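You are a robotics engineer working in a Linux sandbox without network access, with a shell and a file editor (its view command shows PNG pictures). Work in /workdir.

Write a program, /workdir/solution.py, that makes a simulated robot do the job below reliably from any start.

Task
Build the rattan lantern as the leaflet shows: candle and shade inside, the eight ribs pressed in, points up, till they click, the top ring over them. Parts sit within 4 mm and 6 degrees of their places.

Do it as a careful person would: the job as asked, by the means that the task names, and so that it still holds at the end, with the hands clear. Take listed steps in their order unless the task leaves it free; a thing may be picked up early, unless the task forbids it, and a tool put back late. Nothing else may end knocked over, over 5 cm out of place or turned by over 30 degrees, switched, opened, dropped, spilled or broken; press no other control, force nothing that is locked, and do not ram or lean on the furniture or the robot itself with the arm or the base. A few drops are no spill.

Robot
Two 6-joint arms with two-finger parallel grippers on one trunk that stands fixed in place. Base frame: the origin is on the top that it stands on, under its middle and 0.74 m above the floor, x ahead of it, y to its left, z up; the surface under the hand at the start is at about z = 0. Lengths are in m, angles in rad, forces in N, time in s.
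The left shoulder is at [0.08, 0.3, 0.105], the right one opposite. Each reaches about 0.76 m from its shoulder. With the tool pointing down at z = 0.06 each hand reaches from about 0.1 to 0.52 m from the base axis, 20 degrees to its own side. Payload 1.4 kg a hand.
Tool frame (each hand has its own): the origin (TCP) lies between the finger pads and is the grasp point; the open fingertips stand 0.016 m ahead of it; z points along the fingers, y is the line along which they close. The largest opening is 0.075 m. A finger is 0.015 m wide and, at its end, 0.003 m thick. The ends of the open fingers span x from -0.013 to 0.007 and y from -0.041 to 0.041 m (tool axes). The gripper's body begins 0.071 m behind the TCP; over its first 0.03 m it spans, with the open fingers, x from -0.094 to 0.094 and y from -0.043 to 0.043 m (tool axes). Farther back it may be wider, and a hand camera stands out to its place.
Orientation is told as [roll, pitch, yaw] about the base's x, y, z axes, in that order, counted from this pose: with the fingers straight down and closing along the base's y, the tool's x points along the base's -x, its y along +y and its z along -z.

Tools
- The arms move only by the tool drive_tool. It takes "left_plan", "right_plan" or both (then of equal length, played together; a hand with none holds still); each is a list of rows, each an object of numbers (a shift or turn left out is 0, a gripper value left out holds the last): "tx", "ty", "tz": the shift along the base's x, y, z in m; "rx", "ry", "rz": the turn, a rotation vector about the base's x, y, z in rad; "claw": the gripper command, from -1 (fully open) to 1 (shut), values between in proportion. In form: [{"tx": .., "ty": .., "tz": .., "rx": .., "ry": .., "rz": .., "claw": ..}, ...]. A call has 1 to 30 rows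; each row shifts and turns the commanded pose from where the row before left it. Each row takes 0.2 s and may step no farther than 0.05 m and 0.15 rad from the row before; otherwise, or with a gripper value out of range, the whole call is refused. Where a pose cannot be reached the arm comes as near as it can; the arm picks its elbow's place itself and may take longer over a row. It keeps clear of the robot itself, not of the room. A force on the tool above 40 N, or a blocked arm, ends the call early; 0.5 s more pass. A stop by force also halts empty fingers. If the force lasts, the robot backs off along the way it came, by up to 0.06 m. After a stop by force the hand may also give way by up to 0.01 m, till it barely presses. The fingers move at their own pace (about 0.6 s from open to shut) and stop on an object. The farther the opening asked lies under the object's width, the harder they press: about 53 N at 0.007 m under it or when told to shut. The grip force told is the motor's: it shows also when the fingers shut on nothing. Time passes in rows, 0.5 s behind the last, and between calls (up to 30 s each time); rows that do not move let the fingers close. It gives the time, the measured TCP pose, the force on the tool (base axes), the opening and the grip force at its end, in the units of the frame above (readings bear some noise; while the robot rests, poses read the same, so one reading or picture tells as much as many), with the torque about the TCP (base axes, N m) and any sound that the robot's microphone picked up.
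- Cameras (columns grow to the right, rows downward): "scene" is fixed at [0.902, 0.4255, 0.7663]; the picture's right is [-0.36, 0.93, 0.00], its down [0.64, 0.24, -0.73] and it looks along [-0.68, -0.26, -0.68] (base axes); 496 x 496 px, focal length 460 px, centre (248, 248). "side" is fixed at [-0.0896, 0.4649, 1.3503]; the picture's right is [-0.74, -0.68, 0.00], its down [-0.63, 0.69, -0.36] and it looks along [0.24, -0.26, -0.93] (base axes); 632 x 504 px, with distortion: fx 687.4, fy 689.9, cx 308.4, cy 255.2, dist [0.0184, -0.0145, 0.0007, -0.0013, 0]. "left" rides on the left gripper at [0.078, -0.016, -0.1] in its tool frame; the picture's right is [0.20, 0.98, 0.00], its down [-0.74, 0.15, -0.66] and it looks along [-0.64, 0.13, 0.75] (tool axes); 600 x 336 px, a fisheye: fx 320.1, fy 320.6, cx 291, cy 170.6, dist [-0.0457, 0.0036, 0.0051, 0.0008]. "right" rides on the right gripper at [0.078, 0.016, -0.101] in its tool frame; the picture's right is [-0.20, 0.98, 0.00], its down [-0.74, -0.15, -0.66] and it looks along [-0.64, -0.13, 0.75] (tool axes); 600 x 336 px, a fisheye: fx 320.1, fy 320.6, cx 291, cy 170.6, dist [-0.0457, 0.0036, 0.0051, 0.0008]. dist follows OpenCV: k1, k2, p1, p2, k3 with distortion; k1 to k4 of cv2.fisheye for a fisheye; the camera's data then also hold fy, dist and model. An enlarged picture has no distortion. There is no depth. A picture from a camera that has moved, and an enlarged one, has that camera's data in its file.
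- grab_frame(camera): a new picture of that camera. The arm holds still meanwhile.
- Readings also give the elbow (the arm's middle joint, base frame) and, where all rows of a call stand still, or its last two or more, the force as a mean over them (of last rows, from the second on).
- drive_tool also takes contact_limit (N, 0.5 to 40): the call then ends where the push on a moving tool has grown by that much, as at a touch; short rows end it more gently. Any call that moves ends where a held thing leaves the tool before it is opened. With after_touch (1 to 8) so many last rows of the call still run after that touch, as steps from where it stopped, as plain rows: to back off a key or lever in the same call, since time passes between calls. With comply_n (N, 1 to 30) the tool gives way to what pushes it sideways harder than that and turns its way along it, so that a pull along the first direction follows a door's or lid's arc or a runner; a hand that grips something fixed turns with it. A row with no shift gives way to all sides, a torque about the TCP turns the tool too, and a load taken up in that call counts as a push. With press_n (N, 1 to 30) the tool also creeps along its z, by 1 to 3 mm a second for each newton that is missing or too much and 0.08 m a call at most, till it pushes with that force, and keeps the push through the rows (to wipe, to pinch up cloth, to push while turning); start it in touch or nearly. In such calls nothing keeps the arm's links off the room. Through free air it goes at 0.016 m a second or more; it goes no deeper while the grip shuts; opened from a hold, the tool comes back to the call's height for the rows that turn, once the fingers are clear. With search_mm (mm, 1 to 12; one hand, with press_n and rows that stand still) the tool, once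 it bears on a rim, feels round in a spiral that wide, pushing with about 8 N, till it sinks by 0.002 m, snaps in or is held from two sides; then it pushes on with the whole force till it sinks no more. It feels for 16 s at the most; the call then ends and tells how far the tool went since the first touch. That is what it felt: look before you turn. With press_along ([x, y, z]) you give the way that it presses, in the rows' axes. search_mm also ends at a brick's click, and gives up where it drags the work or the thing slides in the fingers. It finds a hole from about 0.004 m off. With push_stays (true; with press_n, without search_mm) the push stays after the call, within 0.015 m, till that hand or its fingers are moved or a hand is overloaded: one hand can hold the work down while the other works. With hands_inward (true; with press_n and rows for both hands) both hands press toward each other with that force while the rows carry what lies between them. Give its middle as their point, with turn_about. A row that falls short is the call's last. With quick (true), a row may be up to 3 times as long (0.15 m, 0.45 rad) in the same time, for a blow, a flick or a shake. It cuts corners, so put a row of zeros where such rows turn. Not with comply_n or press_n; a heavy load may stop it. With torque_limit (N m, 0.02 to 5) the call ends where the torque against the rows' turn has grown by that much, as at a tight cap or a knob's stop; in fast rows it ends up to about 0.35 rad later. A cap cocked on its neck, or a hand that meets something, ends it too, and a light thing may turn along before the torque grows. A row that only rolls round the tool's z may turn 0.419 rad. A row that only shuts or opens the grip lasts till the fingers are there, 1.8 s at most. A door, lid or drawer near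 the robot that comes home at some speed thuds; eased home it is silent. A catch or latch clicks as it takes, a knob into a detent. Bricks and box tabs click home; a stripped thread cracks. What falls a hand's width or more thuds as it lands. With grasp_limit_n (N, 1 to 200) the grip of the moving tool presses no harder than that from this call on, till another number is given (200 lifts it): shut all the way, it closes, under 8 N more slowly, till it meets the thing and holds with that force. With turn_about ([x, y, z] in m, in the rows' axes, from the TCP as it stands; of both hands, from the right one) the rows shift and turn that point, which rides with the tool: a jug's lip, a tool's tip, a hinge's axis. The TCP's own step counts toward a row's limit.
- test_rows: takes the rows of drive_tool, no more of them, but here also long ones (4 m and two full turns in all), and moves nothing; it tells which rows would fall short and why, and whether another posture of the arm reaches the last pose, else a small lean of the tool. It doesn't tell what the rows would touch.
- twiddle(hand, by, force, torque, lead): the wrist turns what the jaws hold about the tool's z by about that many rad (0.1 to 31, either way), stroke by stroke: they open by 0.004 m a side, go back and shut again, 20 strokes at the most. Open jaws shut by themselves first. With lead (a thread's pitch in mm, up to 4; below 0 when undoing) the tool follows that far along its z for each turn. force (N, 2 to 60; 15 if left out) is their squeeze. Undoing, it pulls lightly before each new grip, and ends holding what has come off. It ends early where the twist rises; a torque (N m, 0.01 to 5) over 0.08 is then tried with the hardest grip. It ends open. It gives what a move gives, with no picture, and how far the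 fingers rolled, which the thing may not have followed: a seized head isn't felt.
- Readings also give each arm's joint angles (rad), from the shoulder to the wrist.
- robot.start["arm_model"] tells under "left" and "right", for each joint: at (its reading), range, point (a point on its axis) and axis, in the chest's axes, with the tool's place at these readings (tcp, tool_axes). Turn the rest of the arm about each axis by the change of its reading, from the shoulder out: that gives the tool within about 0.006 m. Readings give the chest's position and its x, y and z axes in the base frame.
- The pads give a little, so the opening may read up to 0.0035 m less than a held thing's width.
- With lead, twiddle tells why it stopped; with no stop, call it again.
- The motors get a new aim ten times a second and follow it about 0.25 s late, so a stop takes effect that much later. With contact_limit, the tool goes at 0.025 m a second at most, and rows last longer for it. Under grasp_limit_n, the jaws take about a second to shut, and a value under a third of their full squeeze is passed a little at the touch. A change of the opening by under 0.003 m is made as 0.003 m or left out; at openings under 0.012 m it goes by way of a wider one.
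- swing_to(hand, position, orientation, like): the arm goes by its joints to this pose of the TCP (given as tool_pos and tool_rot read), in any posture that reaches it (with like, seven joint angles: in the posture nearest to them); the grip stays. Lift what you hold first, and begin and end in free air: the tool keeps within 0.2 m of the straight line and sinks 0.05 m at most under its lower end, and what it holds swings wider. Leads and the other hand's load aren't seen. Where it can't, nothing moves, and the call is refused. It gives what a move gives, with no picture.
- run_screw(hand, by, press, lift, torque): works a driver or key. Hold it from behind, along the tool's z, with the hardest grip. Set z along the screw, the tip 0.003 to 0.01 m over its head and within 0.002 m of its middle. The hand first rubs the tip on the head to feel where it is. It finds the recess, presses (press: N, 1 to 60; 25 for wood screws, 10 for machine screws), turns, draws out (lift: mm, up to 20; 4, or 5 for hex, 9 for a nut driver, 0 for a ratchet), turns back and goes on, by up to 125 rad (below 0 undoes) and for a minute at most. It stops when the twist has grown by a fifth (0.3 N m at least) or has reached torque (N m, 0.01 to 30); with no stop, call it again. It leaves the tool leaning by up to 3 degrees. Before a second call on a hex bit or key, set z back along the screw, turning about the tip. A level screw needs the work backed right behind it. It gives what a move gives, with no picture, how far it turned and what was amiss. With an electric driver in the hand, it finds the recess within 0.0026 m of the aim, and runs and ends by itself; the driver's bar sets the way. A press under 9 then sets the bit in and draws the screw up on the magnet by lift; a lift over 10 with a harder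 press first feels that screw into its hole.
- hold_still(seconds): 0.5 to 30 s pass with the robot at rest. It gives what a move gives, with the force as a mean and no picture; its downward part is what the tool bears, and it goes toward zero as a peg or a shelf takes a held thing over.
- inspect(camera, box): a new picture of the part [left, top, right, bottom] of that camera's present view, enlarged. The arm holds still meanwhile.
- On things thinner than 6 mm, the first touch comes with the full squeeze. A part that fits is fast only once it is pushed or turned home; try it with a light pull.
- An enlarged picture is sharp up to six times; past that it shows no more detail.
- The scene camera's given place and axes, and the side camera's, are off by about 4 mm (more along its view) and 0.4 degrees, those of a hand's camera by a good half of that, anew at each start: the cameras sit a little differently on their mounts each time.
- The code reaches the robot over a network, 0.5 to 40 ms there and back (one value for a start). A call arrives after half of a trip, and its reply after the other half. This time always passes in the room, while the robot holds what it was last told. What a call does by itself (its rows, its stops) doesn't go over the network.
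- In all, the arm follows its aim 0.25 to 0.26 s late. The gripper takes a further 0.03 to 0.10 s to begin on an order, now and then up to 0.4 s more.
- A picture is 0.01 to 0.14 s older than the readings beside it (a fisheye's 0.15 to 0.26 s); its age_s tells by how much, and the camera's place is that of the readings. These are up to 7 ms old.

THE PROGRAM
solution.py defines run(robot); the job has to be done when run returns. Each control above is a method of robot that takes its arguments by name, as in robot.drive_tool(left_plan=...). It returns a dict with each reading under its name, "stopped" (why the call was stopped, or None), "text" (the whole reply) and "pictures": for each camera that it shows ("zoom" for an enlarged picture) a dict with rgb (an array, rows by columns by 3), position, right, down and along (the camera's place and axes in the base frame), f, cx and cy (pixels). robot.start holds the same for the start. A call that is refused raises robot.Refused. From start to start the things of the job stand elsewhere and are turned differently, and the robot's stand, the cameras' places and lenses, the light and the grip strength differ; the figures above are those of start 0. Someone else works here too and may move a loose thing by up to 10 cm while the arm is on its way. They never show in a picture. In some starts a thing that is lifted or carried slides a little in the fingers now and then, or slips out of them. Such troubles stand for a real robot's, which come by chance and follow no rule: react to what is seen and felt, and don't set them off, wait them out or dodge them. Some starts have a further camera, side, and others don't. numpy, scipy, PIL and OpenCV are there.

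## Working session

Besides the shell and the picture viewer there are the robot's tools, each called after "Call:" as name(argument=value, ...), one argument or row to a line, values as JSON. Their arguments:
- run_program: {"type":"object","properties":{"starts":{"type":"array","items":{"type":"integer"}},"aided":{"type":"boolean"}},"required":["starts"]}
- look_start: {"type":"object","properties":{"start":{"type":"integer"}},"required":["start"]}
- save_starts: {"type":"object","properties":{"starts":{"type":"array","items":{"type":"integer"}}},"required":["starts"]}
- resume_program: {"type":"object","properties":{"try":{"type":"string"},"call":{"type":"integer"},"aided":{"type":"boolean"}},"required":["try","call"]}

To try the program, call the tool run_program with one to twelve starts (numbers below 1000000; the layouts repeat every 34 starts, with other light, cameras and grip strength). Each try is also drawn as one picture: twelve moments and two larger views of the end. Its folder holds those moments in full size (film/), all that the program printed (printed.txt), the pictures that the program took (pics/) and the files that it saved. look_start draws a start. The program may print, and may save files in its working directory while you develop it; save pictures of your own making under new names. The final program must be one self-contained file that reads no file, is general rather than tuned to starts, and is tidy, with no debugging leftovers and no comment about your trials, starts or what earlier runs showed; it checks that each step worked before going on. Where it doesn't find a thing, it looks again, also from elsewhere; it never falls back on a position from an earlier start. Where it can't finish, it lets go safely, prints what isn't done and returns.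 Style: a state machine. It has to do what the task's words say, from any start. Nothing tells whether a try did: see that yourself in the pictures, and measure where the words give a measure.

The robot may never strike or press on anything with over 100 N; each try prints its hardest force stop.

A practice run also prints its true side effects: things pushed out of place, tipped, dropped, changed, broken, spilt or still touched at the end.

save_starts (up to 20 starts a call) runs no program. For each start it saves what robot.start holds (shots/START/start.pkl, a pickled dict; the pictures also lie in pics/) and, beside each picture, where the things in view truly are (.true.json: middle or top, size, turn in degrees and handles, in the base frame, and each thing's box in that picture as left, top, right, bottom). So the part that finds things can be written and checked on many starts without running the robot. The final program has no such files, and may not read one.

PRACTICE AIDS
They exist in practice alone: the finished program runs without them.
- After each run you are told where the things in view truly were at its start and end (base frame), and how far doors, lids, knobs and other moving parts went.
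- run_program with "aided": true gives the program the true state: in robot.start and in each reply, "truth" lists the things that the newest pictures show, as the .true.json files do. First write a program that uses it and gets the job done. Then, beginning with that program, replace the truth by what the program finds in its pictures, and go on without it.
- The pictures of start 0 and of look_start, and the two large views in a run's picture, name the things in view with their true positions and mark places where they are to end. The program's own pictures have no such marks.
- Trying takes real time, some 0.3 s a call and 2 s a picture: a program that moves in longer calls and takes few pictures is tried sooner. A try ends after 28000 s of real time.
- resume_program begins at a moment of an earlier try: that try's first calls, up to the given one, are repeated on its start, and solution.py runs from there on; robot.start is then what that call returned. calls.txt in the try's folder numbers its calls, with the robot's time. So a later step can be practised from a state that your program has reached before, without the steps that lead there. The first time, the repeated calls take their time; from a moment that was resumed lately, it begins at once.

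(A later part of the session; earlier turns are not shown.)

```bash
cd /workdir && cat src/d_rig.py; cat dev/skip.py; grep -n "" runs/058_start73/log.txt | tail -150 | cut -c1-200 | head -150
```

```text
# ---------------------------------------------------------------- driving and looking

OPEN_WIDTH = 0.075
ROW_KEYS = ("tx", "ty", "tz", "rx", "ry", "rz")
NO_LOAD = np.zeros((0, 4))

# Balls that fill a finger (x, z, radius) and the rest of the hand (x, y, z, radius), in mm.
FINGER = np.array([(-2, 14, 2), (5, 14, 2), (-10, 4, 2.5), (-2, 4, 2.5), (5, 4, 2.5),
                   (-20, -7, 3), (-8, -7, 3), (4, -7, 3), (-31, -19, 4), (-19, -19, 4),
                   (-8, -19, 4), (3, -19, 4), (-43, -34, 7), (-28, -34, 7), (-13, -34, 7),
                   (1, -34, 7), (-60, -54, 12), (-32, -54, 12), (-4, -54, 12), (-85, -63, 12)]) / 1e3
PALM = np.array([(x, y, -80, 14) for x in (-82, -56, -30, -5) for y in (-31, 0, 31)]
                + [(-44, 0, z, 32) for z in (-110, -145, -180)] + [(-82, 0, -100, 18)]) / 1e3
LINK_RADII = [0.058] + [0.046] * 8
MAST = [Drum(Pose(np.zeros(3)), 0.05, 0, 0.09), Drum(Pose(0.05 * UP, about(LEFT, -0.29)), 0.032, 0, 0.8)]


class Trouble(Exception):
    """A step did not go as planned; the text tells what was seen or felt."""


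@dataclass
class Wish:
    """A view that is wanted: of the needed points, from about this distance and elevation (degrees).

    It should show the welcome points too, come from another side than the eyes in unlike,
    and have none of the twins behind the points.
    """
    needed: np.ndarray
    distance: float
    elevation: float
    unlike: tuple = ()
    welcome: tuple = ()
    twins: tuple = ()


class Arm:
    """Poses here are true ones; only aim and reading are in the motors' terms."""

    def __init__(self, rig, side):
        self.rig, self.side = rig, side
        self.chain = Chain(rig.robot.start, side)
        self.linkage = Linkage(self.chain)
        self.foot = self.linkage.foot
        self.column = Drum(Pose(self.foot), 0.06, 0, 0.25)
        self.plinth = Block(Pose(self.foot), [-0.052, -0.118, 0], [0.052, 0.118, 0.064])
        stalk = np.linspace([-0.015, 0, -0.125], self.chain.mount.at([0, 0, -0.011]), 8)
        self.palm = np.vstack([PALM, np.c_[stalk, [0.006] * 7 + [0.02]]])
        self.load, self.lag = NO_LOAD, np.zeros(6)
        self.note(rig.robot.start)
        self.aim = self.reading

    def note(self, reply):
        side = self.side
        self.reading = Pose(reply[side + "_tool_pos"], from_rpy(reply[side + "_tool_rot"]))
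        self.width, self.push = reply[side + "_grip_width"], reply[side + "_force"][2]
        q = np.array(reply[side + "_joint angles"])[self.chain.used]
        exact = self.chain.solve(self.reading, q, true=False, margin=-0.05)
        self.q = q if exact is None else exact

    @property
    def hand(self):
        return self.chain.hand(self.q)

    @property
    def other(self):
        return self.rig.arms["left" if self.side == "right" else "right"]

    def hand_balls(self, width=None):
        """The hand as balls (x, y, z, radius) in its own frame."""
        x, z, r = FINGER.T
        y = (self.width if width is None else width) / 2 + r
        return np.vstack([np.c_[x, y, z, r], np.c_[x, -y, z, r], self.palm])

    def balls(self, hands, width=None, load=NO_LOAD):
        """The arm with its hand and a load as centres and radii, for each of these hand poses."""
        joints = self.linkage.forward(self.linkage.inverse(hands)[0])[1]
        shoulder, elbow, knuckle, wrist = np.moveaxis(joints, -2, 0)
        motor = wrist + 0.066 * unit(np.cross(wrist - knuckle, np.cross(UP, wrist - self.foot)))
        links = [*np.linspace(elbow, knuckle, 6), *np.linspace(shoulder, elbow, 5)[2:4], motor]
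        own = np.vstack([self.hand_balls(width), load])
        return (np.concatenate([np.stack(links, -2), hands.at(own[:, :3])], -2),
                np.r_[LINK_RADII, own[:, 3]])

    def solid(self, hand=None, load=NO_LOAD):
        return Balls(*self.balls(hand or self.hand, load=load))

    def gaps(self, hands, solids, width=None, load=NO_LOAD):
        """For each hand pose, the balls' centres and their gaps to the solids and the arms' feet."""
        centres, radii = self.balls(hands, width, load)
        gaps = nearest([*solids, self.other.column, self.other.plinth], centres)
        hand = np.s_[..., len(LINK_RADII):]
        gaps[hand] = np.minimum(gaps, nearest([self.column, self.plinth], centres))[hand]
        return centres, gaps - radii

    def clearance(self, hands, solids, width=None, load=NO_LOAD):
        return self.gaps(hands, solids, width, load)[1].min(-1)

    def angles_for(self, hand):
        q = self.chain.solve(hand, self.linkage.inverse(hand)[0])
        if q is None:
            raise Trouble(f"a pose is out of the {self.side} arm's reach")
        return q

    def send(self, aims, opening=None, step=0.045, **options):
        """Command these read poses in rows no longer than the step, once they have proved to be in reach."""
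        poses = [self.aim]
        for aim in aims:
            start, gap = poses[-1], poses[-1].gap(aim)
            count = int(max(norm(gap[:3]) / step, norm(gap[3:]) / min(0.145, 6 * step))) + 1
            poses += [start.nudged(gap * k / count) for k in range(1, count + 1)]
        rows = [dict(zip(ROW_KEYS, map(float, a.gap(b)))) for a, b in zip(poses, poses[1:])]
        if opening is not None:
            rows[0]["claw"] = float(np.clip(1 - 2 * opening / OPEN_WIDTH, -1, 1))
        for first in range(0, len(rows), 30):
            plan = {self.side + "_plan": rows[first:first + 30]}
            if opening is None and "fall short" in self.rig.call("test_rows", **plan)["text"]:
                raise Trouble(f"a move is out of the {self.side} arm's reach")
            reply = self.rig.call("drive_tool", **plan, **options)
            self.aim = poses[min(first + 30, len(rows))]
            if reply["stopped"] or "out of reach" in reply["text"]:
                self.aim = self.reading
                raise Trouble(f"the {self.side} arm {reply['stopped'] or 'fell short'}")

    def grip(self, opening):
        self.send([self.aim], opening)

    def move(self, *goals, step=0.02, touching=False):
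        """Go in straight lines through these poses; in free air, learn how far the joints lag."""
        angles = [self.angles_for(goal) for goal in goals]
        self.send([self.chain.read(q + self.lag) for q in angles], step=step)
        if not touching:
            self.lag = np.clip(self.lag + 0.7 * (angles[-1] - self.q), -0.04, 0.04)

    def settle(self, goal):
        """Come down on the goal in short steps, till the floor is felt or the goal is just passed."""
        free, over = self.push, min(self.hand.p[2] - goal.p[2], 0.01)
        for height in takewhile(lambda _: self.push < free + 5, np.arange(over, -0.003, -0.002)):
            self.move(goal.shifted(height * UP), step=0.01, touching=True)

    def press(self, goal, forces, done):
        """Push straight down toward the goal, harder step by step till done() holds, and ease off."""
        bias, most = self.lag, self.push + max(forces)
        with suppress(Trouble):
            for k, force in enumerate(takewhile(lambda _: not done() and self.push < most, forces)):
                q = self.angles_for(goal.shifted(UP * min(0, self.hand.p[2] - goal.p[2])))
                if k > 0:
                    bias = bias + 0.7 * (q - self.q)
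                aim = self.chain.read(q + bias - force * self.linkage.yielding(self.q))
                self.send([self.aim.nudged(self.aim.gap(aim) / 2), aim])
        self.move(goal.shifted(UP * (self.hand.p[2] - goal.p[2])), step=0.01, touching=True)

    def can_press(self, hands, force):
        """For each hand pose, whether the pose to be commanded for this push is clear of the robot."""
        q = self.linkage.inverse(hands)[0]
        aims = self.linkage.forward(q - force * self.linkage.yielding(q))[0]
        return (self.linkage.inverse(aims)[1] > 0.02) & (self.clearance(aims, MAST) > 0.005)

    def touch_down(self):
        """Lower the hand till it or its load meets something."""
        with suppress(Trouble):
            for _ in range(8):
                self.send([self.aim.shifted(-0.04 * UP)], step=0.01, contact_limit=8)

    def rise(self, height=0.24):
        """Lift the hand over the things on the table, leaning and shifting it as its reach needs.
        Where that way is barred, draw it back along the fingers."""
        hand = self.hand
        if hand.p[2] < height - 0.02:
            out = heading(bearing(hand.p - self.foot))
            lean, back, short = grid(rad(np.arange(-21, 60, 7)), np.arange(-2, 5) * 0.03, np.arange(4) / 4)
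            steps = np.hstack([np.outer((1 - short) * (height - hand.p[2]), UP) - np.outer(back, out),
                               np.outer(lean, np.cross(out, UP))])
            rooms = [self.linkage.inverse(hand.nudged(share * steps))[1] for share in (0.5, 1)]
            shortfall = np.maximum([[0.1], [0.2]] - np.array(rooms), 0).sum(0)
            cost = abs(lean) + 8 * abs(back) + 8 * short + 30 * shortfall
            for goal in hand.nudged(steps[cost.argmin()]), hand.shifted(-0.045 * hand.z):
                with suppress(Trouble):
                    self.move(goal)
                    break

    def route(self, goal, solids):
        """Joint angles between which the arm can sweep freely to the goal, or None."""
        solids = solids + [self.other.solid(load=self.other.load)]
        ends = self.linkage.inverse(self.hand)[0], self.linkage.inverse(goal)[0]
        low, high = self.linkage.limits.T + [[0.1], [-0.1]]
        places, room = self.gaps(self.linkage.forward(np.array(ends))[0], solids, load=self.load)

        def free(angles):
            """Near an end, each ball may be as close to things as it is there."""
            centres, gaps = self.gaps(self.linkage.forward(angles)[0], solids, load=self.load)
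            wanted = (room - 0.003 + 0.15 * norm(centres[:, None] - places, axis=-1)).min(1)
            return (gaps > np.minimum(wanted, 0.022)).all(-1)

        def passable(a, b):
            way = np.linspace(a, b, int(np.abs(b - a).max() / 0.03) + 2)
            return free(way[2::5]).all() and free(way).all()

        if passable(*ends):
            return []
        random = self.rig.random
        for scatter in 0.15, 0.2, 0.3, 0.45:
            along = random.uniform(-0.1, 1.1, (200, 1))
            spread = scatter * np.minimum(0.3 + 3 * np.abs(along * (1 - along)), 1) * SWAY
            nodes = random.normal(ends[0] + along * (ends[1] - ends[0]), spread)
            nodes = nodes[((nodes > low) & (nodes < high)).all(1)]
            nodes = nodes[self.linkage.inverse(self.linkage.forward(nodes)[0])[1] > 0.1]
            nodes = np.vstack([ends, nodes[free(nodes)]])
            way = shortest_way(nodes, passable)
            if way is not None:
                return way
        return None

    def travel(self, goal, solids, opening=None):
        """Go to the goal round the solids and the other arm, and only there set the fingers'
        opening; tell whether there was a way."""
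        vias = self.route(goal, solids)
        if vias is None:
            return False
        aims, start, self.lag = [], self.q, np.zeros(6)
        for stop in [*(self.linkage.forward(via)[0] for via in vias), goal]:
            end = self.chain.solve(stop, self.linkage.inverse(stop)[0], margin=0.02)
            if end is None:
                return False
            hands = self.linkage.forward(np.linspace(start, end, 9))[0]
            gaps = np.array([hands[k].gap(hands[k + 1]) for k in range(8)]).reshape(8, 2, 3)
            count = int(8 * (norm(gaps, axis=-1) / [0.035, 0.12]).max()) + 1
            shares = np.r_[0.4, np.arange(1, count), count - 0.3, count] / count
            aims += [self.chain.read(start + (end - start) * share) for share in shares]
            start = end
        self.send(aims)
        # A stop by force can leave the robot's own aim apart from ours; that shows only in free air.
        if norm(self.reading.p - self.aim.p) > 0.012:
            self.aim = self.reading
        if norm(self.hand.p - goal.p) > 0.025:
            raise Trouble(f"the {self.side} arm did not arrive")
        if opening is not None and abs(opening - self.width) > 0.003:
            self.grip(opening)
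        return True

    def vantages(self, wish, screens):
        """Hand poses for the wished view past the screens, the best first, and how much each misses."""
        random, count = self.rig.random, 12000
        needed, distance, elevation = wish.needed, wish.distance, rad(wish.elevation)
        points, middle = np.vstack([needed, *wish.welcome]), np.mean(needed, axis=0)
        lens, mount = self.rig.lenses[self.side], self.chain.mount
        far = distance * np.exp(random.normal(0, 0.22, count))
        high = np.clip(random.normal(elevation, 0.28, count), 0.15, 1.55)
        around, spin = random.uniform(-np.pi, np.pi, (2, count))
        out = np.cos(high)[:, None] * heading(around) + np.sin(high)[:, None] * UP
        rays = lens.ray(random.uniform([0.15, 0.12], [0.85, 0.45], (count, 2)) * lens.size)
        eyes = Pose(middle + far[:, None] * out, about(out, spin) @ swing(rays, -out))
        hands = eyes @ mount.inverse
        angles, room = self.linkage.inverse(hands)
        cost = (2 * np.log(far / distance) ** 2 + (high - elevation) ** 2
                + 0.05 * np.abs(angles - self.q).sum(-1) + 0.05 * (angles[:, 4] - np.pi / 2) ** 2)
        for eye in wish.unlike:
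            cost += np.maximum(out @ unit(eye - middle), 0) ** 4
        keep = np.flatnonzero((room > 0.12) & (np.minimum(hands.p, eyes.p)[:, 0] > 0.04))
        keep = keep[np.argsort(cost[keep])[:1200]]
        hands, eyes, cost = hands[keep], eyes[keep], cost[keep]
        local, own = hands.inverse.at(points), self.hand_balls(0)
        seen = (lens.inside(lens.project(mount.local(local)), 15)
                & ~Balls(own[:, :3], own[:, 3]).hides(local, mount.p)
                & ~hidden_by(screens, points, eyes.p[:, None])
                & ~hidden_by(wish.twins, 3 * points - 2 * eyes.p[:, None], eyes.p[:, None]))
        missed = 1 - seen[:, :len(needed)].mean(1)
        order = np.argsort(cost + 4 * missed + 1.5 * (1 - seen.mean(1)))
        return hands[order], missed[order]

    def go_to_any(self, hands, solids, margin, opening=None):
        """Travel to the first of these poses that is free and has a way; tell whether one had."""
        crowd, tried = solids + [self.other.solid(load=self.other.load)], 0
        for first in range(0, len(hands.p), 60):
            some = hands[first:first + 60]
            for k in np.flatnonzero(self.clearance(some, crowd) > margin):
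                if self.travel(some[k], solids, opening):
                    return True
                tried += 1
                if tried == 3:
                    return False
        return False

    def rests(self):
        """Poses in which the arm is drawn back and up, the outward ones first."""
        azimuth, reach = grid(rad(np.array([30, 50, 10, 70, -10, -30, -50])), [0.22, 0.3])
< truncated lines 287-337 >
...   return self.fixed[name]
        arm = self.arms[name]
        return arm.chain.camera_doubt(arm.q)

    def solids(self):
        return [solid for arm in self.arms.values() for solid in (arm.solid(), arm.column)]

    def sees(self, name, points, screens):
        """The share of these points that the camera has in plain sight."""
        eye, lens = self.eye(name)[0], self.lenses[name]
        return np.mean(lens.inside(lens.project(eye.local(points)))
                       & ~hidden_by(self.solids() + screens, points, eye.p))

    def view(self, name, picture):
        angles = self.arms[name].q if name in self.arms else None
        return View(name, picture, *self.eye(name), angles, self.solids())

    def frame(self, name):
        return self.view(name, self.call("grab_frame", camera=name)["pictures"][name])

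    def zoom(self, name, points, margin=0.01):
        """An enlarged view of the space round these points."""
        eye, lens = self.eye(name)[0], self.lenses[name]
        cloud = np.reshape(points, (-1, 1, 3)) + margin * np.vstack([np.eye(3), -np.eye(3)])
        uv = np.clip(lens.project(eye.local(cloud.reshape(-1, 3))), 0, lens.size)
        low, high = uv.min(0), uv.max(0)
        side = np.minimum(max((high - low).max(), lens.size.max() / 6), lens.size)
        low = np.clip((low + high - side) / 2, 0, lens.size - side)
        box = [int(v) for v in (*low, *(low + side))]
        return self.view(name, self.call("inspect", camera=name, box=box)["pictures"]["zoom"])

    def learn(self, fit):
        """Better a camera's pose from a fit of its one view to something that is known."""
        view = fit.views[0]
        eye, firmness = fit.sighting()
        if view.name in self.arms:
            self.arms[view.name].chain.learn(view.angles, eye, firmness)
        else:
            pose, doubt = self.fixed[view.name]
            doubt = np.linalg.inv(np.linalg.inv(doubt) + firmness)
            self.fixed[view.name] = pose.nudged(doubt @ firmness @ pose.gap(eye)), doubt



# ===== skipped presses and a false missing click
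_R3=np.random.default_rng(int(time.time()*1e6)%2**32+os.getpid()); _FAKE=[_R3.random()<_OPT['FAKE']]
_ins=Job.insert
def insert(s):
    nxt=_ins(s)
    if nxt==s.press and _R3.random()<_OPT['SKIP']: print('SKIP'); return s.release
    return nxt
Job.insert=insert
_ch=Job.choose
def choose(s):
    if _FAKE[0] and len(those(RIB,s.world.built))==8:
        _FAKE[0]=False; s.rig.clicks-=1; s.clicks-=1; print('FAKE')
    return _ch(s)
Job.choose=choose
1224:[1469 c1240] STATE carry rib left w10.5
1225:[1469 c1242]    tr l True to [391.4, 151.8, 189.6] err [-4.8, 1.5, -7.1]
1226:[1471 c1244]    tr r True to [443.6, 40.3, 199.7] err [4.0, -2.1, -2.1]
1227:[1471 c1244] STATE align rib left w10.5
1228:[1471 c1245]    f467 shape 0.06 sc7/126 eye 8.9 5.5
1229:[1472 c1246]    f468 shape 0.21 ri36/175 eye 6.0 6.2
1230:[1473 c1247]    f469 shape 0.00 le0/0 eye 0.0 0.0
1231:[1473 c1247]    f470 rib 0.00  at [387.6, 155.3, 48.3] d [0.0, 0.0, 0.0] tilt [1.2, -0.9] sd [16.4, 16.4, 6.7, 111.8]
1232:[1473 c1247]    f471 rib 0.00  at [387.6, 155.3, 48.3] d [0.0, 0.0, 0.0] tilt [1.2, -0.9] sd [33.8, 33.8, 14.7, 237.5]
1233:[1475 c1249]    tr r True to [414.6, 83.4, 218.1] err [4.3, -3.1, -2.7]
1234:[1476 c1250]    f472 shape 0.23 ri37/167 eye 5.2 25.9
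1235:[1476 c1250]    f473 rib 0.00  at [387.6, 155.3, 48.3] d [0.0, 0.0, 0.0] tilt [1.2, -0.9] sd [16.4, 16.4, 6.7, 111.8]
1236:[1476 c1250]    f474 rib 0.00  at [387.6, 155.3, 48.3] d [0.0, 0.0, 0.0] tilt [1.2, -0.9] sd [33.8, 33.8, 14.7, 237.5]
1237:[1477 c1252]    tr r True to [439.7, 79.2, 189.3] err [4.0, -2.6, -1.7]
1238:[1478 c1253]    f475 shape 0.24 ri34/143 eye 6.0 3.8
1239:[1478 c1253]    f476 rib 0.00  at [387.6, 155.3, 48.3] d [0.0, 0.0, 0.0] tilt [1.2, -0.9] sd [16.4, 16.4, 6.7, 111.8]
1240:[1478 c1253]    f477 rib 0.00  at [387.6, 155.3, 48.3] d [0.0, 0.0, 0.0] tilt [1.2, -0.9] sd [33.8, 33.8, 14.7, 237.5]
1241:[1478 c1253] PRINT align: the rib in the hand is not made out
1242:[1478 c1253] STATE recover rib left w10.5
1243:[1479 c1255]    mv l err [-3.4, 1.5, -5.7] lag [-1.1, 1.6, -13.2, -0.5, -0.5, -1.6] F [0.7, -0.2, -4.3] 
1244:[1479 c1255] STATE carry rib left w10.5
1245:[1480 c1257]    tr l True to [391.4, 151.8, 189.6] err [-4.6, 0.8, -7.1]
1246:[1482 c1259]    tr r True to [436.3, 40.4, 247.2] err [5.1, -2.3, -1.4]
1247:[1482 c1259] STATE align rib left w10.5
1248:[1482 c1260]    f478 shape 0.13 sc16/126 eye 2.9 8.4
1249:[1483 c1261]    f479 shape 0.23 ri41/176 eye 8.6 23.0
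1250:[1484 c1262]    f480 shape 0.00 le0/0 eye 0.0 0.0
1251:[1484 c1262]    f481 rib 0.00  at [388.2, 154.5, 48.4] d [0.0, 0.0, 0.0] tilt [1.1, -0.8] sd [18.0, 18.0, 7.4, 122.5]
1252:[1484 c1262]    f482 rib 0.00  at [388.2, 154.5, 48.4] d [0.0, 0.0, 0.0] tilt [1.1, -0.8] sd [36.9, 36.9, 15.9, 257.7]
1253:[1486 c1264]    tr r True to [410.3, 66.7, 189.0] err [3.2, -1.8, -0.2]
1254:[1487 c1265]    f483 shape 0.20 ri34/170 eye 8.9 19.3
1255:[1487 c1265]    f484 rib 0.00  at [388.2, 154.5, 48.4] d [0.0, 0.0, 0.0] tilt [1.1, -0.8] sd [18.0, 18.0, 7.4, 122.5]
1256:[1487 c1265]    f485 rib 0.00  at [388.2, 154.5, 48.4] d [0.0, 0.0, 0.0] tilt [1.1, -0.8] sd [36.9, 36.9, 15.9, 257.7]
1257:[1488 c1267]    tr r True to [431.1, 79.7, 191.2] err [3.3, -1.7, -1.1]
1258:[1489 c1268]    f486 shape 0.23 ri37/167 eye 6.8 2.5
1259:[1489 c1268]    f487 rib 0.00  at [388.2, 154.5, 48.4] d [0.0, 0.0, 0.0] tilt [1.1, -0.8] sd [18.0, 18.0, 7.4, 122.5]
1260:[1489 c1268]    f488 rib 0.00  at [388.2, 154.5, 48.4] d [0.0, 0.0, 0.0] tilt [1.1, -0.8] sd [36.9, 36.9, 15.9, 257.7]
1261:[1489 c1268] PRINT align: the rib in the hand is not made out
1262:[1489 c1268] STATE recover rib left w10.5
1263:[1490 c1270]    mv l err [-3.8, 1.5, -6.4] lag [-1.7, 1.3, -14.3, -0.8, -0.8, -1.3] F [-1.2, 1.7, -4.5] 
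1264:[1490 c1270] STATE carry rib left w10.5
1265:[1491 c1272]    tr l True to [391.4, 151.8, 189.6] err [-5.7, 1.7, -7.4]
1266:[1492 c1274]    tr r True to [412.2, 77.6, 155.2] err [2.6, -0.9, -2.7]
1267:[1492 c1274] STATE align rib left w10.5
1268:[1493 c1275]    f489 shape 0.11 sc14/126 eye 3.0 2.6
1269:[1494 c1276]    f490 shape 0.33 ri51/159 eye 7.6 29.1
1270:[1495 c1277]    f491 shape 0.00 le0/0 eye 0.0 0.0
1271:[1495 c1277]    f492 rib 0.00  at [387.1, 155.6, 48.1] d [0.0, 0.0, 0.0] tilt [1.1, -0.9] sd [19.4, 19.4, 8.0, 132.3]
1272:[1495 c1277]    f493 rib 0.00  at [387.1, 155.6, 48.1] d [0.0, 0.0, 0.0] tilt [1.1, -0.9] sd [39.7, 39.7, 17.0, 276.4]
1273:[1497 c1279]    tr r True to [371.9, 45.5, 146.2] err [3.0, -0.9, -2.8]
1274:[1497 c1280]    f494 shape 0.20 ri29/148 eye 9.8 5.3
1275:[1498 c1280]    f495 rib 0.00  at [387.1, 155.6, 48.1] d [0.0, 0.0, 0.0] tilt [1.1, -0.9] sd [19.4, 19.4, 8.0, 132.3]
1276:[1498 c1280]    f496 rib 0.00  at [387.1, 155.6, 48.1] d [0.0, 0.0, 0.0] tilt [1.1, -0.9] sd [39.7, 39.7, 17.0, 276.4]
1277:[1499 c1282]    tr r True to [338.4, 34.8, 138.7] err [4.5, -2.4, -2.7]
1278:[1500 c1283]    f497 shape 0.21 ri28/135 eye 8.4 12.4
1279:[1500 c1283]    f498 rib 0.00  at [387.1, 155.6, 48.1] d [0.0, 0.0, 0.0] tilt [1.1, -0.9] sd [19.4, 19.4, 8.0, 132.3]
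1280:[1500 c1283]    f499 rib 0.00  at [387.1, 155.6, 48.1] d [0.0, 0.0, 0.0] tilt [1.1, -0.9] sd [39.7, 39.7, 17.0, 276.4]
1281:[1500 c1283] PRINT align: the rib in the hand is not made out
1282:[1500 c1283] STATE recover rib left w10.5
1283:[1500 c1285]    mv l err [-4.8, 1.5, -7.4] lag [-4.1, 2.3, -17.5, -0.6, -3.8, -1.1] F [0.8, -0.3, -4.8] 
1284:[1501 c1285] STATE carry rib left w10.5
1285:[1501 c1287]    tr l True to [391.4, 151.8, 189.6] err [-4.4, 2.5, -7.1]
1286:[1503 c1289]    tr r True to [413.9, 48.7, 171.8] err [3.9, -1.7, -3.1]
1287:[1503 c1289] STATE align rib left w10.5
1288:[1504 c1290]    f500 shape 0.19 sc24/127 eye 6.3 1.1
1289:[1505 c1291]    f501 shape 0.24 ri37/155 eye 3.4 16.7
1290:[1505 c1292]    f502 shape 0.00 le0/0 eye 0.0 0.0
1291:[1505 c1292]    f503 rib 0.00  at [388.0, 155.9, 48.2] d [0.0, 0.0, 0.0] tilt [1.3, -0.6] sd [20.8, 20.8, 8.5, 141.4]
1292:[1505 c1292]    f504 rib 0.00  at [388.0, 155.9, 48.2] d [0.0, 0.0, 0.0] tilt [1.3, -0.6] sd [42.3, 42.3, 18.0, 293.9]
1293:[1507 c1294]    tr r True to [392.2, 58.4, 169.2] err [6.1, -1.2, -1.2]
1294:[1508 c1295]    f505 shape 0.22 ri38/180 eye 3.0 7.3
1295:[1508 c1295]    f506 rib 0.00  at [388.0, 155.9, 48.2] d [0.0, 0.0, 0.0] tilt [1.3, -0.6] sd [20.8, 20.8, 8.5, 141.4]
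1296:[1508 c1295]    f507 rib 0.00  at [388.0, 155.9, 48.2] d [0.0, 0.0, 0.0] tilt [1.3, -0.6] sd [42.3, 42.3, 18.0, 293.9]
1297:[1510 c1297]    tr r True to [425.9, 97.0, 130.1] err [3.9, -1.9, -2.4]
1298:[1511 c1298]    f508 shape 0.17 ri22/135 eye 8.5 5.1
1299:[1511 c1298]    f509 rib 0.00  at [388.0, 155.9, 48.2] d [0.0, 0.0, 0.0] tilt [1.3, -0.6] sd [20.8, 20.8, 8.5, 141.4]
1300:[1511 c1298]    f510 rib 0.00  at [388.0, 155.9, 48.2] d [0.0, 0.0, 0.0] tilt [1.3, -0.6] sd [42.3, 42.3, 18.0, 293.9]
1301:[1511 c1298] PRINT align: the rib in the hand is not made out
1302:[1511 c1298] STATE recover rib left w10.5
1303:[1511 c1300]    mv l err [-4.3, 2.0, -6.6] lag [-0.3, 2.7, -15.7, -1.1, 1.9, 0.9] F [0.4, -0.1, -3.6] 
1304:[1511 c1300] STATE carry rib left w10.5
1305:[1512 c1302]    tr l True to [391.4, 151.8, 189.6] err [-5.3, 2.0, -7.0]
1306:[1514 c1304]    tr r True to [324.9, 2.8, 142.0] err [4.3, -2.5, -1.1]
1307:[1514 c1304] STATE align rib left w10.5
1308:[1515 c1305]    f511 shape 0.14 sc17/126 eye 4.8 12.9
1309:[1516 c1306]    f512 shape 0.23 ri40/171 eye 11.6 24.1
1310:[1517 c1307]    f513 shape 0.00 le0/0 eye 0.0 0.0
1311:[1517 c1307]    f514 rib 0.00  at [387.0, 155.1, 48.6] d [0.0, 0.0, 0.0] tilt [1.3, -0.7] sd [22.0, 22.0, 9.0, 150.0]
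1312:[1517 c1307]    f515 rib 0.00  at [387.0, 155.1, 48.6] d [0.0, 0.0, 0.0] tilt [1.3, -0.7] sd [44.8, 44.8, 19.0, 310.5]
1313:[1519 c1309]    tr r True to [408.4, 54.1, 182.5] err [4.0, -2.3, -4.4]
1314:[1519 c1310]    f516 shape 0.24 ri40/167 eye 9.5 30.9
1315:[1520 c1310]    f517 rib 0.00  at [387.0, 155.1, 48.6] d [0.0, 0.0, 0.0] tilt [1.3, -0.7] sd [22.0, 22.0, 9.0, 150.0]
1316:[1520 c1310]    f518 rib 0.00  at [387.0, 155.1, 48.6] d [0.0, 0.0, 0.0] tilt [1.3, -0.7] sd [44.8, 44.8, 19.0, 310.5]
1317:[1521 c1312]    tr r True to [401.9, 53.1, 167.9] err [3.8, -0.3, -1.5]
1318:[1522 c1313]    f519 shape 0.29 ri50/176 eye 5.6 11.8
1319:[1522 c1313]    f520 rib 0.00  at [387.0, 155.1, 48.6] d [0.0, 0.0, 0.0] tilt [1.3, -0.7] sd [22.0, 22.0, 9.0, 150.0]
1320:[1522 c1313]    f521 rib 0.00  at [387.0, 155.1, 48.6] d [0.0, 0.0, 0.0] tilt [1.3, -0.7] sd [44.8, 44.8, 19.0, 310.5]
1321:[1522 c1313] PRINT align: the rib in the hand is not made out
1322:[1522 c1313] STATE recover rib left w10.5
1323:[1523 c1315]    mv l err [-4.5, 1.5, -6.6] lag [-3.0, 2.6, -16.0, -0.8, -1.8, -0.3] F [-0.7, 0.8, -4.5] 
1324:[1523 c1315] STATE carry rib left w10.5
1325:[1524 c1317]    tr l True to [391.4, 151.8, 189.6] err [-5.4, 1.7, -6.3]
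1326:[1525 c1319]    tr r True to [408.3, 52.4, 165.0] err [4.8, -1.8, -3.3]
1327:[1525 c1319] STATE align rib left w10.5
1328:[1526 c1320]    f522 shape 0.17 sc21/127 eye 16.3 30.2
1329:[1527 c1321]    f523 shape 0.22 ri37/169 eye 7.2 9.1
1330:[1527 c1322]    f524 shape 0.00 le0/0 eye 0.0 0.0
1331:[1527 c1322]    f525 rib 0.00  at [387.3, 155.4, 49.0] d [0.0, 0.0, 0.0] tilt [1.1, -0.8] sd [23.2, 23.2, 9.5, 158.1]
1332:[1527 c1322]    f526 rib 0.00  at [387.3, 155.4, 49.0] d [0.0, 0.0, 0.0] tilt [1.1, -0.8] sd [47.2, 47.2, 19.9, 326.2]
1333:[1529 c1324]    tr r True to [399.4, 22.0, 133.2] err [4.4, -1.8, -2.7]
1334:[1530 c1325]    f527 shape 0.18 ri32/178 eye 5.4 15.5
1335:[1530 c1325]    f528 rib 0.00  at [387.3, 155.4, 49.0] d [0.0, 0.0, 0.0] tilt [1.1, -0.8] sd [23.2, 23.2, 9.5, 158.1]
1336:[1530 c1325]    f529 rib 0.00  at [387.3, 155.4, 49.0] d [0.0, 0.0, 0.0] tilt [1.1, -0.8] sd [47.2, 47.2, 19.9, 326.2]
1337:[1534 c1327]    tr r True to [348.3, 6.6, 151.3] err [4.1, -2.3, -2.3]
1338:[1535 c1328]    f530 shape 0.22 ri37/170 eye 12.6 23.8
1339:[1535 c1328]    f531 rib 0.00  at [387.3, 155.4, 49.0] d [0.0, 0.0, 0.0] tilt [1.1, -0.8] sd [23.2, 23.2, 9.5, 158.1]
1340:[1535 c1328]    f532 rib 0.00  at [387.3, 155.4, 49.0] d [0.0, 0.0, 0.0] tilt [1.1, -0.8] sd [47.2, 47.2, 19.9, 326.2]
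1341:[1535 c1328] PRINT align: the rib in the hand is not made out
1342:[1535 c1328] STATE recover rib left w10.5
1343:[1536 c1330]    mv l err [-4.1, 1.2, -6.2] lag [-3.7, 1.4, -14.0, -1.4, -3.1, 0.3] F [0.3, -0.3, -4.5] 
1344:[1536 c1330] STATE carry rib left w10.5
1345:[1537 c1332]    tr l True to [391.4, 151.8, 189.6] err [-5.1, 1.7, -7.0]
1346:[1539 c1334]    tr r True to [417.8, 40.7, 152.2] err [3.1, -2.7, -3.0]
1347:[1539 c1334] STATE align rib left w10.5
1348:[1539 c1335]    f533 shape 0.15 sc19/127 eye 11.1 21.4
1349:[1540 c1336]    f534 shape 0.13 ri21/168 eye 4.8 9.0
1350:[1541 c1337]    f535 shape 0.00 le0/0 eye 0.0 0.0
1351:[1541 c1337]    f536 rib 0.00  at [387.9, 155.1, 48.3] d [0.0, 0.0, 0.0] tilt [1.0, -0.7] sd [24.4, 24.4, 10.0, 165.8]
1352:[1541 c1337]    f537 rib 0.00  at [387.9, 155.1, 48.3] d [0.0, 0.0, 0.0] tilt [1.0, -0.7] sd [49.4, 49.4, 20.8, 341.2]
1353:[1542 c1339]    tr r True to [379.8, 28.9, 172.1] err [4.7, -2.2, -1.9]
1354:[1543 c1340]    f538 shape 0.18 ri30/165 eye 6.7 27.0
1355:[1543 c1340]    f539 rib 0.00  at [387.9, 155.1, 48.3] d [0.0, 0.0, 0.0] tilt [1.0, -0.7] sd [24.4, 24.4, 10.0, 165.8]
1356:[1543 c1340]    f540 rib 0.00  at [387.9, 155.1, 48.3] d [0.0, 0.0, 0.0] tilt [1.0, -0.7] sd [49.4, 49.4, 20.8, 341.2]
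1357:[1545 c1342]    tr r True to [326.3, 38.3, 127.2] err [5.7, -2.0, -0.6]
1358:[1546 c1343]    f541 shape 0.18 ri28/159 eye 11.9 12.3
1359:[1546 c1343]    f542 rib 0.00  at [387.9, 155.1, 48.3] d [0.0, 0.0, 0.0] tilt [1.0, -0.7] sd [24.4, 24.4, 10.0, 165.8]
1360:[1546 c1343]    f543 rib 0.00  at [387.9, 155.1, 48.3] d [0.0, 0.0, 0.0] tilt [1.0, -0.7] sd [49.4, 49.4, 20.8, 341.2]
1361:[1546 c1343] PRINT align: the rib in the hand is not made out
1362:[1546 c1343] STATE give_up rib left w10.5
1363:[1547 c1345]    mv l err [-3.9, 1.0, -6.2] lag [-3.9, 0.7, -13.2, -1.4, -3.2, 0.1] F [-0.1, -0.2, -3.5] 
1364:[1548 c1347]    tr l True to [391.4, 151.8, 189.6] err [-5.3, 2.1, -6.7]
1365:[1549 c1349]    mv l err [-1.5, 2.1, -2.4] lag [0.0, 0.0, 0.0, 0.0, 0.0, 0.0] F [2.3, -0.3, 2.7]  part rtz [-3.1, 2.6, 7.6]
1366:[1551 c1352]    mv l err [-1.3, -0.0, -2.7] lag [-1.4, 6.5, -14.5, 9.2, -0.2, -2.3] F [-0.6, 0.8, -2.2] 
1367:[1551 c1354]    mv l err [-1.1, -0.1, -0.3] lag [-2.7, 9.2, -17.9, 9.9, -0.1, -2.5] F [-0.1, 0.6, -1.9] 
1368:[1553 c1357]    tr l True to [250.4, 409.9, 280.0] err [-0.4, -1.2, -4.7]
1369:[1553 c1359]    mv r err [4.6, -0.4, -0.6] lag [4.4, -21.5, 30.7, -29.2, -1.3, 21.0] F [3.1, 0.8, 1.2] 
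1370:[1555 c1361]    tr r True to [250.4, -410.1, 280.0] err [4.4, -2.6, -3.8]
1371:[1555 c1361] PRINT Not done: rib, rib, ring
1372:[1555 c1361] PRINT 1555 s, 1361 calls
1373:[1555 c1361] RSS 253
```

```bash
cd /workdir && grep -nE "STATE|PRINT|click|snap|SOUND|DROP" runs/058_start73/log.txt | awk -F: '$1>900 && $1<1245' | cut -c1-170 | head -90; sed -n 1175,1224p runs/058_start73/log.txt | cut -c1-200; sed -n 280,340p src/d_rig.py
```

```text
902:[1245 c915] PRINT The rib is laid down, to be taken anew.
903:[1245 c915] STATE choose 
905:[1247 c915] STATE approach rib right w4.9
922:[1260 c928] STATE grasp rib right w31.9
952:[1276 c972] STATE carry rib right w10.8
955:[1285 c976] STATE align rib right w10.8
977:[1299 c992] STATE insert rib right w10.8
980:[1300 c996] STATE press rib right w10.8
982:[1307 c1012] STATE release rib right w10.5
985:[1310 c1018] STATE check rib right w3.2
991:[1315 c1022] STATE choose 
992:[1315 c1022] STATE reopen rib right w3.2
993:[1315 c1022] PRINT A rib's click is missing.
994:[1315 c1022] STATE choose 
996:[1316 c1022] STATE approach rib left w3.0
1005:[1322 c1029] STATE grasp rib left w32.1
1014:[1325 c1036] STATE press rib left w10.5
1016:[1332 c1052] STATE release rib left w10.5
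1031:[1333 c1053] PRINT release: the left arm fell short
1032:[1333 c1053] STATE recover rib left w27.5
1036:[1336 c1061] STATE survey rib left w3.0
1048:[1354 c1080] STATE choose 
1050:[1356 c1080] STATE approach rib right w3.2
1059:[1364 c1087] STATE grasp rib right w32.1
1068:[1368 c1094] STATE press rib right w10.5
1070:[1373 c1108] STATE release rib right w10.5
1073:[1376 c1114] STATE check rib right w3.2
1082:[1383 c1120] STATE choose 
1083:[1383 c1120] STATE reopen rib right w3.2
1084:[1383 c1120] PRINT A rib's click is missing.
1085:[1383 c1120] STATE choose 
1087:[1384 c1120] STATE approach rib left w3.0
1096:[1390 c1127] STATE grasp rib left w32.1
1105:[1394 c1134] STATE press rib left w10.5
1107:[1402 c1150] STATE release rib left w10.5
1110:[1404 c1156] STATE check rib left w3.2
1119:[1409 c1162] STATE choose 
1120:[1409 c1162] STATE reopen rib left w3.2
1121:[1409 c1162] PRINT A rib's click is missing.
1122:[1409 c1162] STATE choose 
1124:[1410 c1162] STATE approach rib left w3.2
1134:[1418 c1171] STATE grasp rib left w32.1
1144:[1423 c1180] STATE carry rib left w10.5
1147:[1430 c1184] STATE align rib left w10.5
1161:[1437 c1193] PRINT align: the rib in the hand is not made out
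1162:[1437 c1193] STATE recover rib left w10.5
1164:[1438 c1195] STATE carry rib left w10.5
1167:[1441 c1199] STATE align rib left w10.5
1181:[1447 c1208] PRINT align: the rib in the hand is not made out
1182:[1447 c1208] STATE recover rib left w10.5
1184:[1448 c1210] STATE carry rib left w10.5
1187:[1451 c1214] STATE align rib left w10.5
1201:[1458 c1223] PRINT align: the rib in the hand is not made out
1202:[1458 c1223] STATE recover rib left w10.5
1204:[1458 c1225] STATE carry rib left w10.5
1207:[1461 c1229] STATE align rib left w10.5
1221:[1468 c1238] PRINT align: the rib in the hand is not made out
1222:[1468 c1238] STATE recover rib left w10.5
1224:[1469 c1240] STATE carry rib left w10.5
1227:[1471 c1244] STATE align rib left w10.5
1241:[1478 c1253] PRINT align: the rib in the hand is not made out
1242:[1478 c1253] STATE recover rib left w10.5
1244:[1479 c1255] STATE carry rib left w10.5
[1445 c1205]    f440 rib 0.00  at [388.6, 156.4, 47.8] d [0.0, 0.0, 0.0] tilt [1.1, -0.8] sd [10.4, 10.4, 4.3, 70.7]
[1445 c1205]    f441 rib 0.00  at [388.6, 156.4, 47.8] d [0.0, 0.0, 0.0] tilt [1.1, -0.8] sd [22.3, 22.3, 10.4, 162.5]
[1446 c1207]    tr r True to [394.1, 38.2, 138.0] err [3.8, -3.1, -2.4]
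[1447 c1208]    f442 shape 0.24 ri37/157 eye 10.5 15.9
[1447 c1208]    f443 rib 0.00  at [388.6, 156.4, 47.8] d [0.0, 0.0, 0.0] tilt [1.1, -0.8] sd [10.4, 10.4, 4.3, 70.7]
[1447 c1208]    f444 rib 0.00  at [388.6, 156.4, 47.8] d [0.0, 0.0, 0.0] tilt [1.1, -0.8] sd [22.3, 22.3, 10.4, 162.5]
[1447 c1208] PRINT align: the rib in the hand is not made out
[1447 c1208] STATE recover rib left w10.5
[1448 c1210]    mv l err [-4.6, 1.3, -6.7] lag [-2.4, 0.6, -13.3, -4.0, 0.0, -1.6] F [-1.7, 0.4, -5.0] 
[1448 c1210] STATE carry rib left w10.5
[1449 c1212]    tr l True to [391.4, 151.8, 189.6] err [-4.8, 2.0, -7.6]
[1451 c1214]    tr r True to [414.5, 55.0, 197.9] err [3.6, -1.1, -1.9]
[1451 c1214] STATE align rib left w10.5
[1452 c1215]    f445 shape 0.10 sc12/126 eye 13.0 13.4
[1452 c1216]    f446 shape 0.22 ri39/181 eye 2.7 11.5
[1453 c1217]    f447 shape 0.00 le0/0 eye 0.0 0.0
[1453 c1217]    f448 rib 0.00  at [387.9, 155.4, 47.9] d [0.0, 0.0, 0.0] tilt [1.1, -0.7] sd [12.7, 12.7, 5.2, 86.6]
[1453 c1217]    f449 rib 0.00  at [387.9, 155.4, 47.9] d [0.0, 0.0, 0.0] tilt [1.1, -0.7] sd [26.7, 26.7, 12.0, 190.8]
[1454 c1219]    tr r True to [431.7, 86.0, 193.8] err [3.5, -2.3, -1.9]
[1455 c1220]    f450 shape 0.19 ri29/159 eye 11.1 8.4
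[1455 c1220]    f451 rib 0.00  at [387.9, 155.4, 47.9] d [0.0, 0.0, 0.0] tilt [1.1, -0.7] sd [12.7, 12.7, 5.2, 86.6]
[1455 c1220]    f452 rib 0.00  at [387.9, 155.4, 47.9] d [0.0, 0.0, 0.0] tilt [1.1, -0.7] sd [26.7, 26.7, 12.0, 190.8]
[1457 c1222]    tr r True to [440.6, 52.5, 226.8] err [3.3, -1.3, -1.3]
[1458 c1223]    f453 shape 0.24 ri40/168 eye 4.4 6.8
[1458 c1223]    f454 rib 0.00  at [387.9, 155.4, 47.9] d [0.0, 0.0, 0.0] tilt [1.1, -0.7] sd [12.7, 12.7, 5.2, 86.6]
[1458 c1223]    f455 rib 0.00  at [387.9, 155.4, 47.9] d [0.0, 0.0, 0.0] tilt [1.1, -0.7] sd [26.7, 26.7, 12.0, 190.8]
[1458 c1223] PRINT align: the rib in the hand is not made out
[1458 c1223] STATE recover rib left w10.5
[1458 c1225]    mv l err [-4.8, 1.4, -6.7] lag [-3.3, 1.9, -15.0, -2.9, -2.0, -2.6] F [-0.3, 0.1, -5.1] 
[1458 c1225] STATE carry rib left w10.5
[1459 c1227]    tr l True to [391.4, 151.8, 189.6] err [-4.5, 1.6, -6.1]
[1461 c1229]    tr r True to [401.9, 65.5, 142.3] err [4.3, -1.4, -2.5]
[1461 c1229] STATE align rib left w10.5
[1461 c1230]    f456 shape 0.09 sc11/125 eye 10.1 10.6
[1462 c1231]    f457 shape 0.30 ri48/163 eye 9.1 6.0
[1463 c1232]    f458 shape 0.00 le0/0 eye 0.0 0.0
[1463 c1232]    f459 rib 0.00  at [387.2, 154.5, 48.9] d [0.0, 0.0, 0.0] tilt [1.3, -0.7] sd [14.7, 14.7, 6.0, 100.0]
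[1463 c1232]    f460 rib 0.00  at [387.2, 154.5, 48.9] d [0.0, 0.0, 0.0] tilt [1.3, -0.7] sd [30.5, 30.5, 13.4, 215.4]
[1465 c1234]    tr r True to [397.4, 69.0, 171.1] err [4.6, -1.5, -1.7]
[1466 c1235]    f461 shape 0.18 ri31/170 eye 10.3 28.8
[1466 c1235]    f462 rib 0.00  at [387.2, 154.5, 48.9] d [0.0, 0.0, 0.0] tilt [1.3, -0.7] sd [14.7, 14.7, 6.0, 100.0]
[1466 c1235]    f463 rib 0.00  at [387.2, 154.5, 48.9] d [0.0, 0.0, 0.0] tilt [1.3, -0.7] sd [30.5, 30.5, 13.4, 215.4]
[1467 c1237]    tr r True to [399.2, 78.7, 169.4] err [5.1, -2.6, -1.9]
[1468 c1238]    f464 shape 0.19 ri31/167 eye 5.7 11.4
[1468 c1238]    f465 rib 0.00  at [387.2, 154.5, 48.9] d [0.0, 0.0, 0.0] tilt [1.3, -0.7] sd [14.7, 14.7, 6.0, 100.0]
[1468 c1238]    f466 rib 0.00  at [387.2, 154.5, 48.9] d [0.0, 0.0, 0.0] tilt [1.3, -0.7] sd [30.5, 30.5, 13.4, 215.4]
[1468 c1238] PRINT align: the rib in the hand is not made out
[1468 c1238] STATE recover rib left w10.5
[1469 c1240]    mv l err [-3.9, 0.5, -5.3] lag [-5.6, 1.6, -12.7, -1.0, -5.7, -2.4] F [-1.0, -0.3, -5.2] 
[1469 c1240] STATE carry rib left w10.5
                if tried == 3:
                    return False
        return False

    def rests(self):
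        """Poses in which the arm is drawn back and up, the outward ones first."""
        azimuth, reach = grid(rad(np.array([30, 50, 10, 70, -10, -30, -50])), [0.22, 0.3])
        azimuth = azimuth * np.sign(self.foot[1])
        return Pose(self.foot + reach[:, None] * heading(azimuth) + 0.28 * UP, tool_axes(azimuth, rad(38)))


SWAY = np.array([0.7, 1, 1, 1, 0.5, 0.5])


def shortest_way(nodes, passable):
    """The nodes on a short way from the first to the second, testing only the steps it needs."""
    lengths = norm((nodes[:, None] - nodes) / SWAY, axis=-1)
    costs, sure = lengths + lengths ** 2 / 3 + 0.3, set()
    for _ in range(90):
        before, way = dijkstra(costs, indices=1, return_predecessors=True)[1], [0]
        while way[-1] > 1 or len(way) == 1:
            way.append(before[way[-1]])
        if way[-1] != 1:
            return None
        for a, b in zip(way, way[1:]):
            if (a, b) not in sure and not passable(nodes[a], nodes[b]):
                costs[a, b] = costs[b, a] = np.inf
                break
            sure.add((a, b))
        else:
            return list(nodes[way[1:-1]])
    return None


class Rig:
    """The robot with its two arms and its cameras."""

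    def __init__(self, robot):
        self.robot, self.random, self.clicks = robot, np.random.default_rng(0), 0
        self.arms = {side: Arm(self, side) for side in ("left", "right")}
        pictures = robot.start["pictures"]
        self.lenses = {name: Lens(picture) for name, picture in pictures.items()}
        self.fixed = {name: (camera_pose(picture), spread_of(0.005, 0.005, 0.007, 0.007))
                      for name, picture in pictures.items() if name not in self.arms}

    def call(self, control, **arguments):
        """Use a control, note the readings, and keep count of the push fits that are heard to be home."""
        reply = getattr(self.robot, control)(**arguments)
        for arm in self.arms.values():
            if arm.side + "_tool_pos" in reply:
                arm.note(reply)
        heard = reply.get("heard") or ""
        self.clicks += heard.count("snap") - heard.count("pop")
        return reply

    def eye(self, name):
        if name in self.fixed:
            return self.fixed[name]
        arm = self.arms[name]
        return arm.chain.camera_doubt(arm.q)
```

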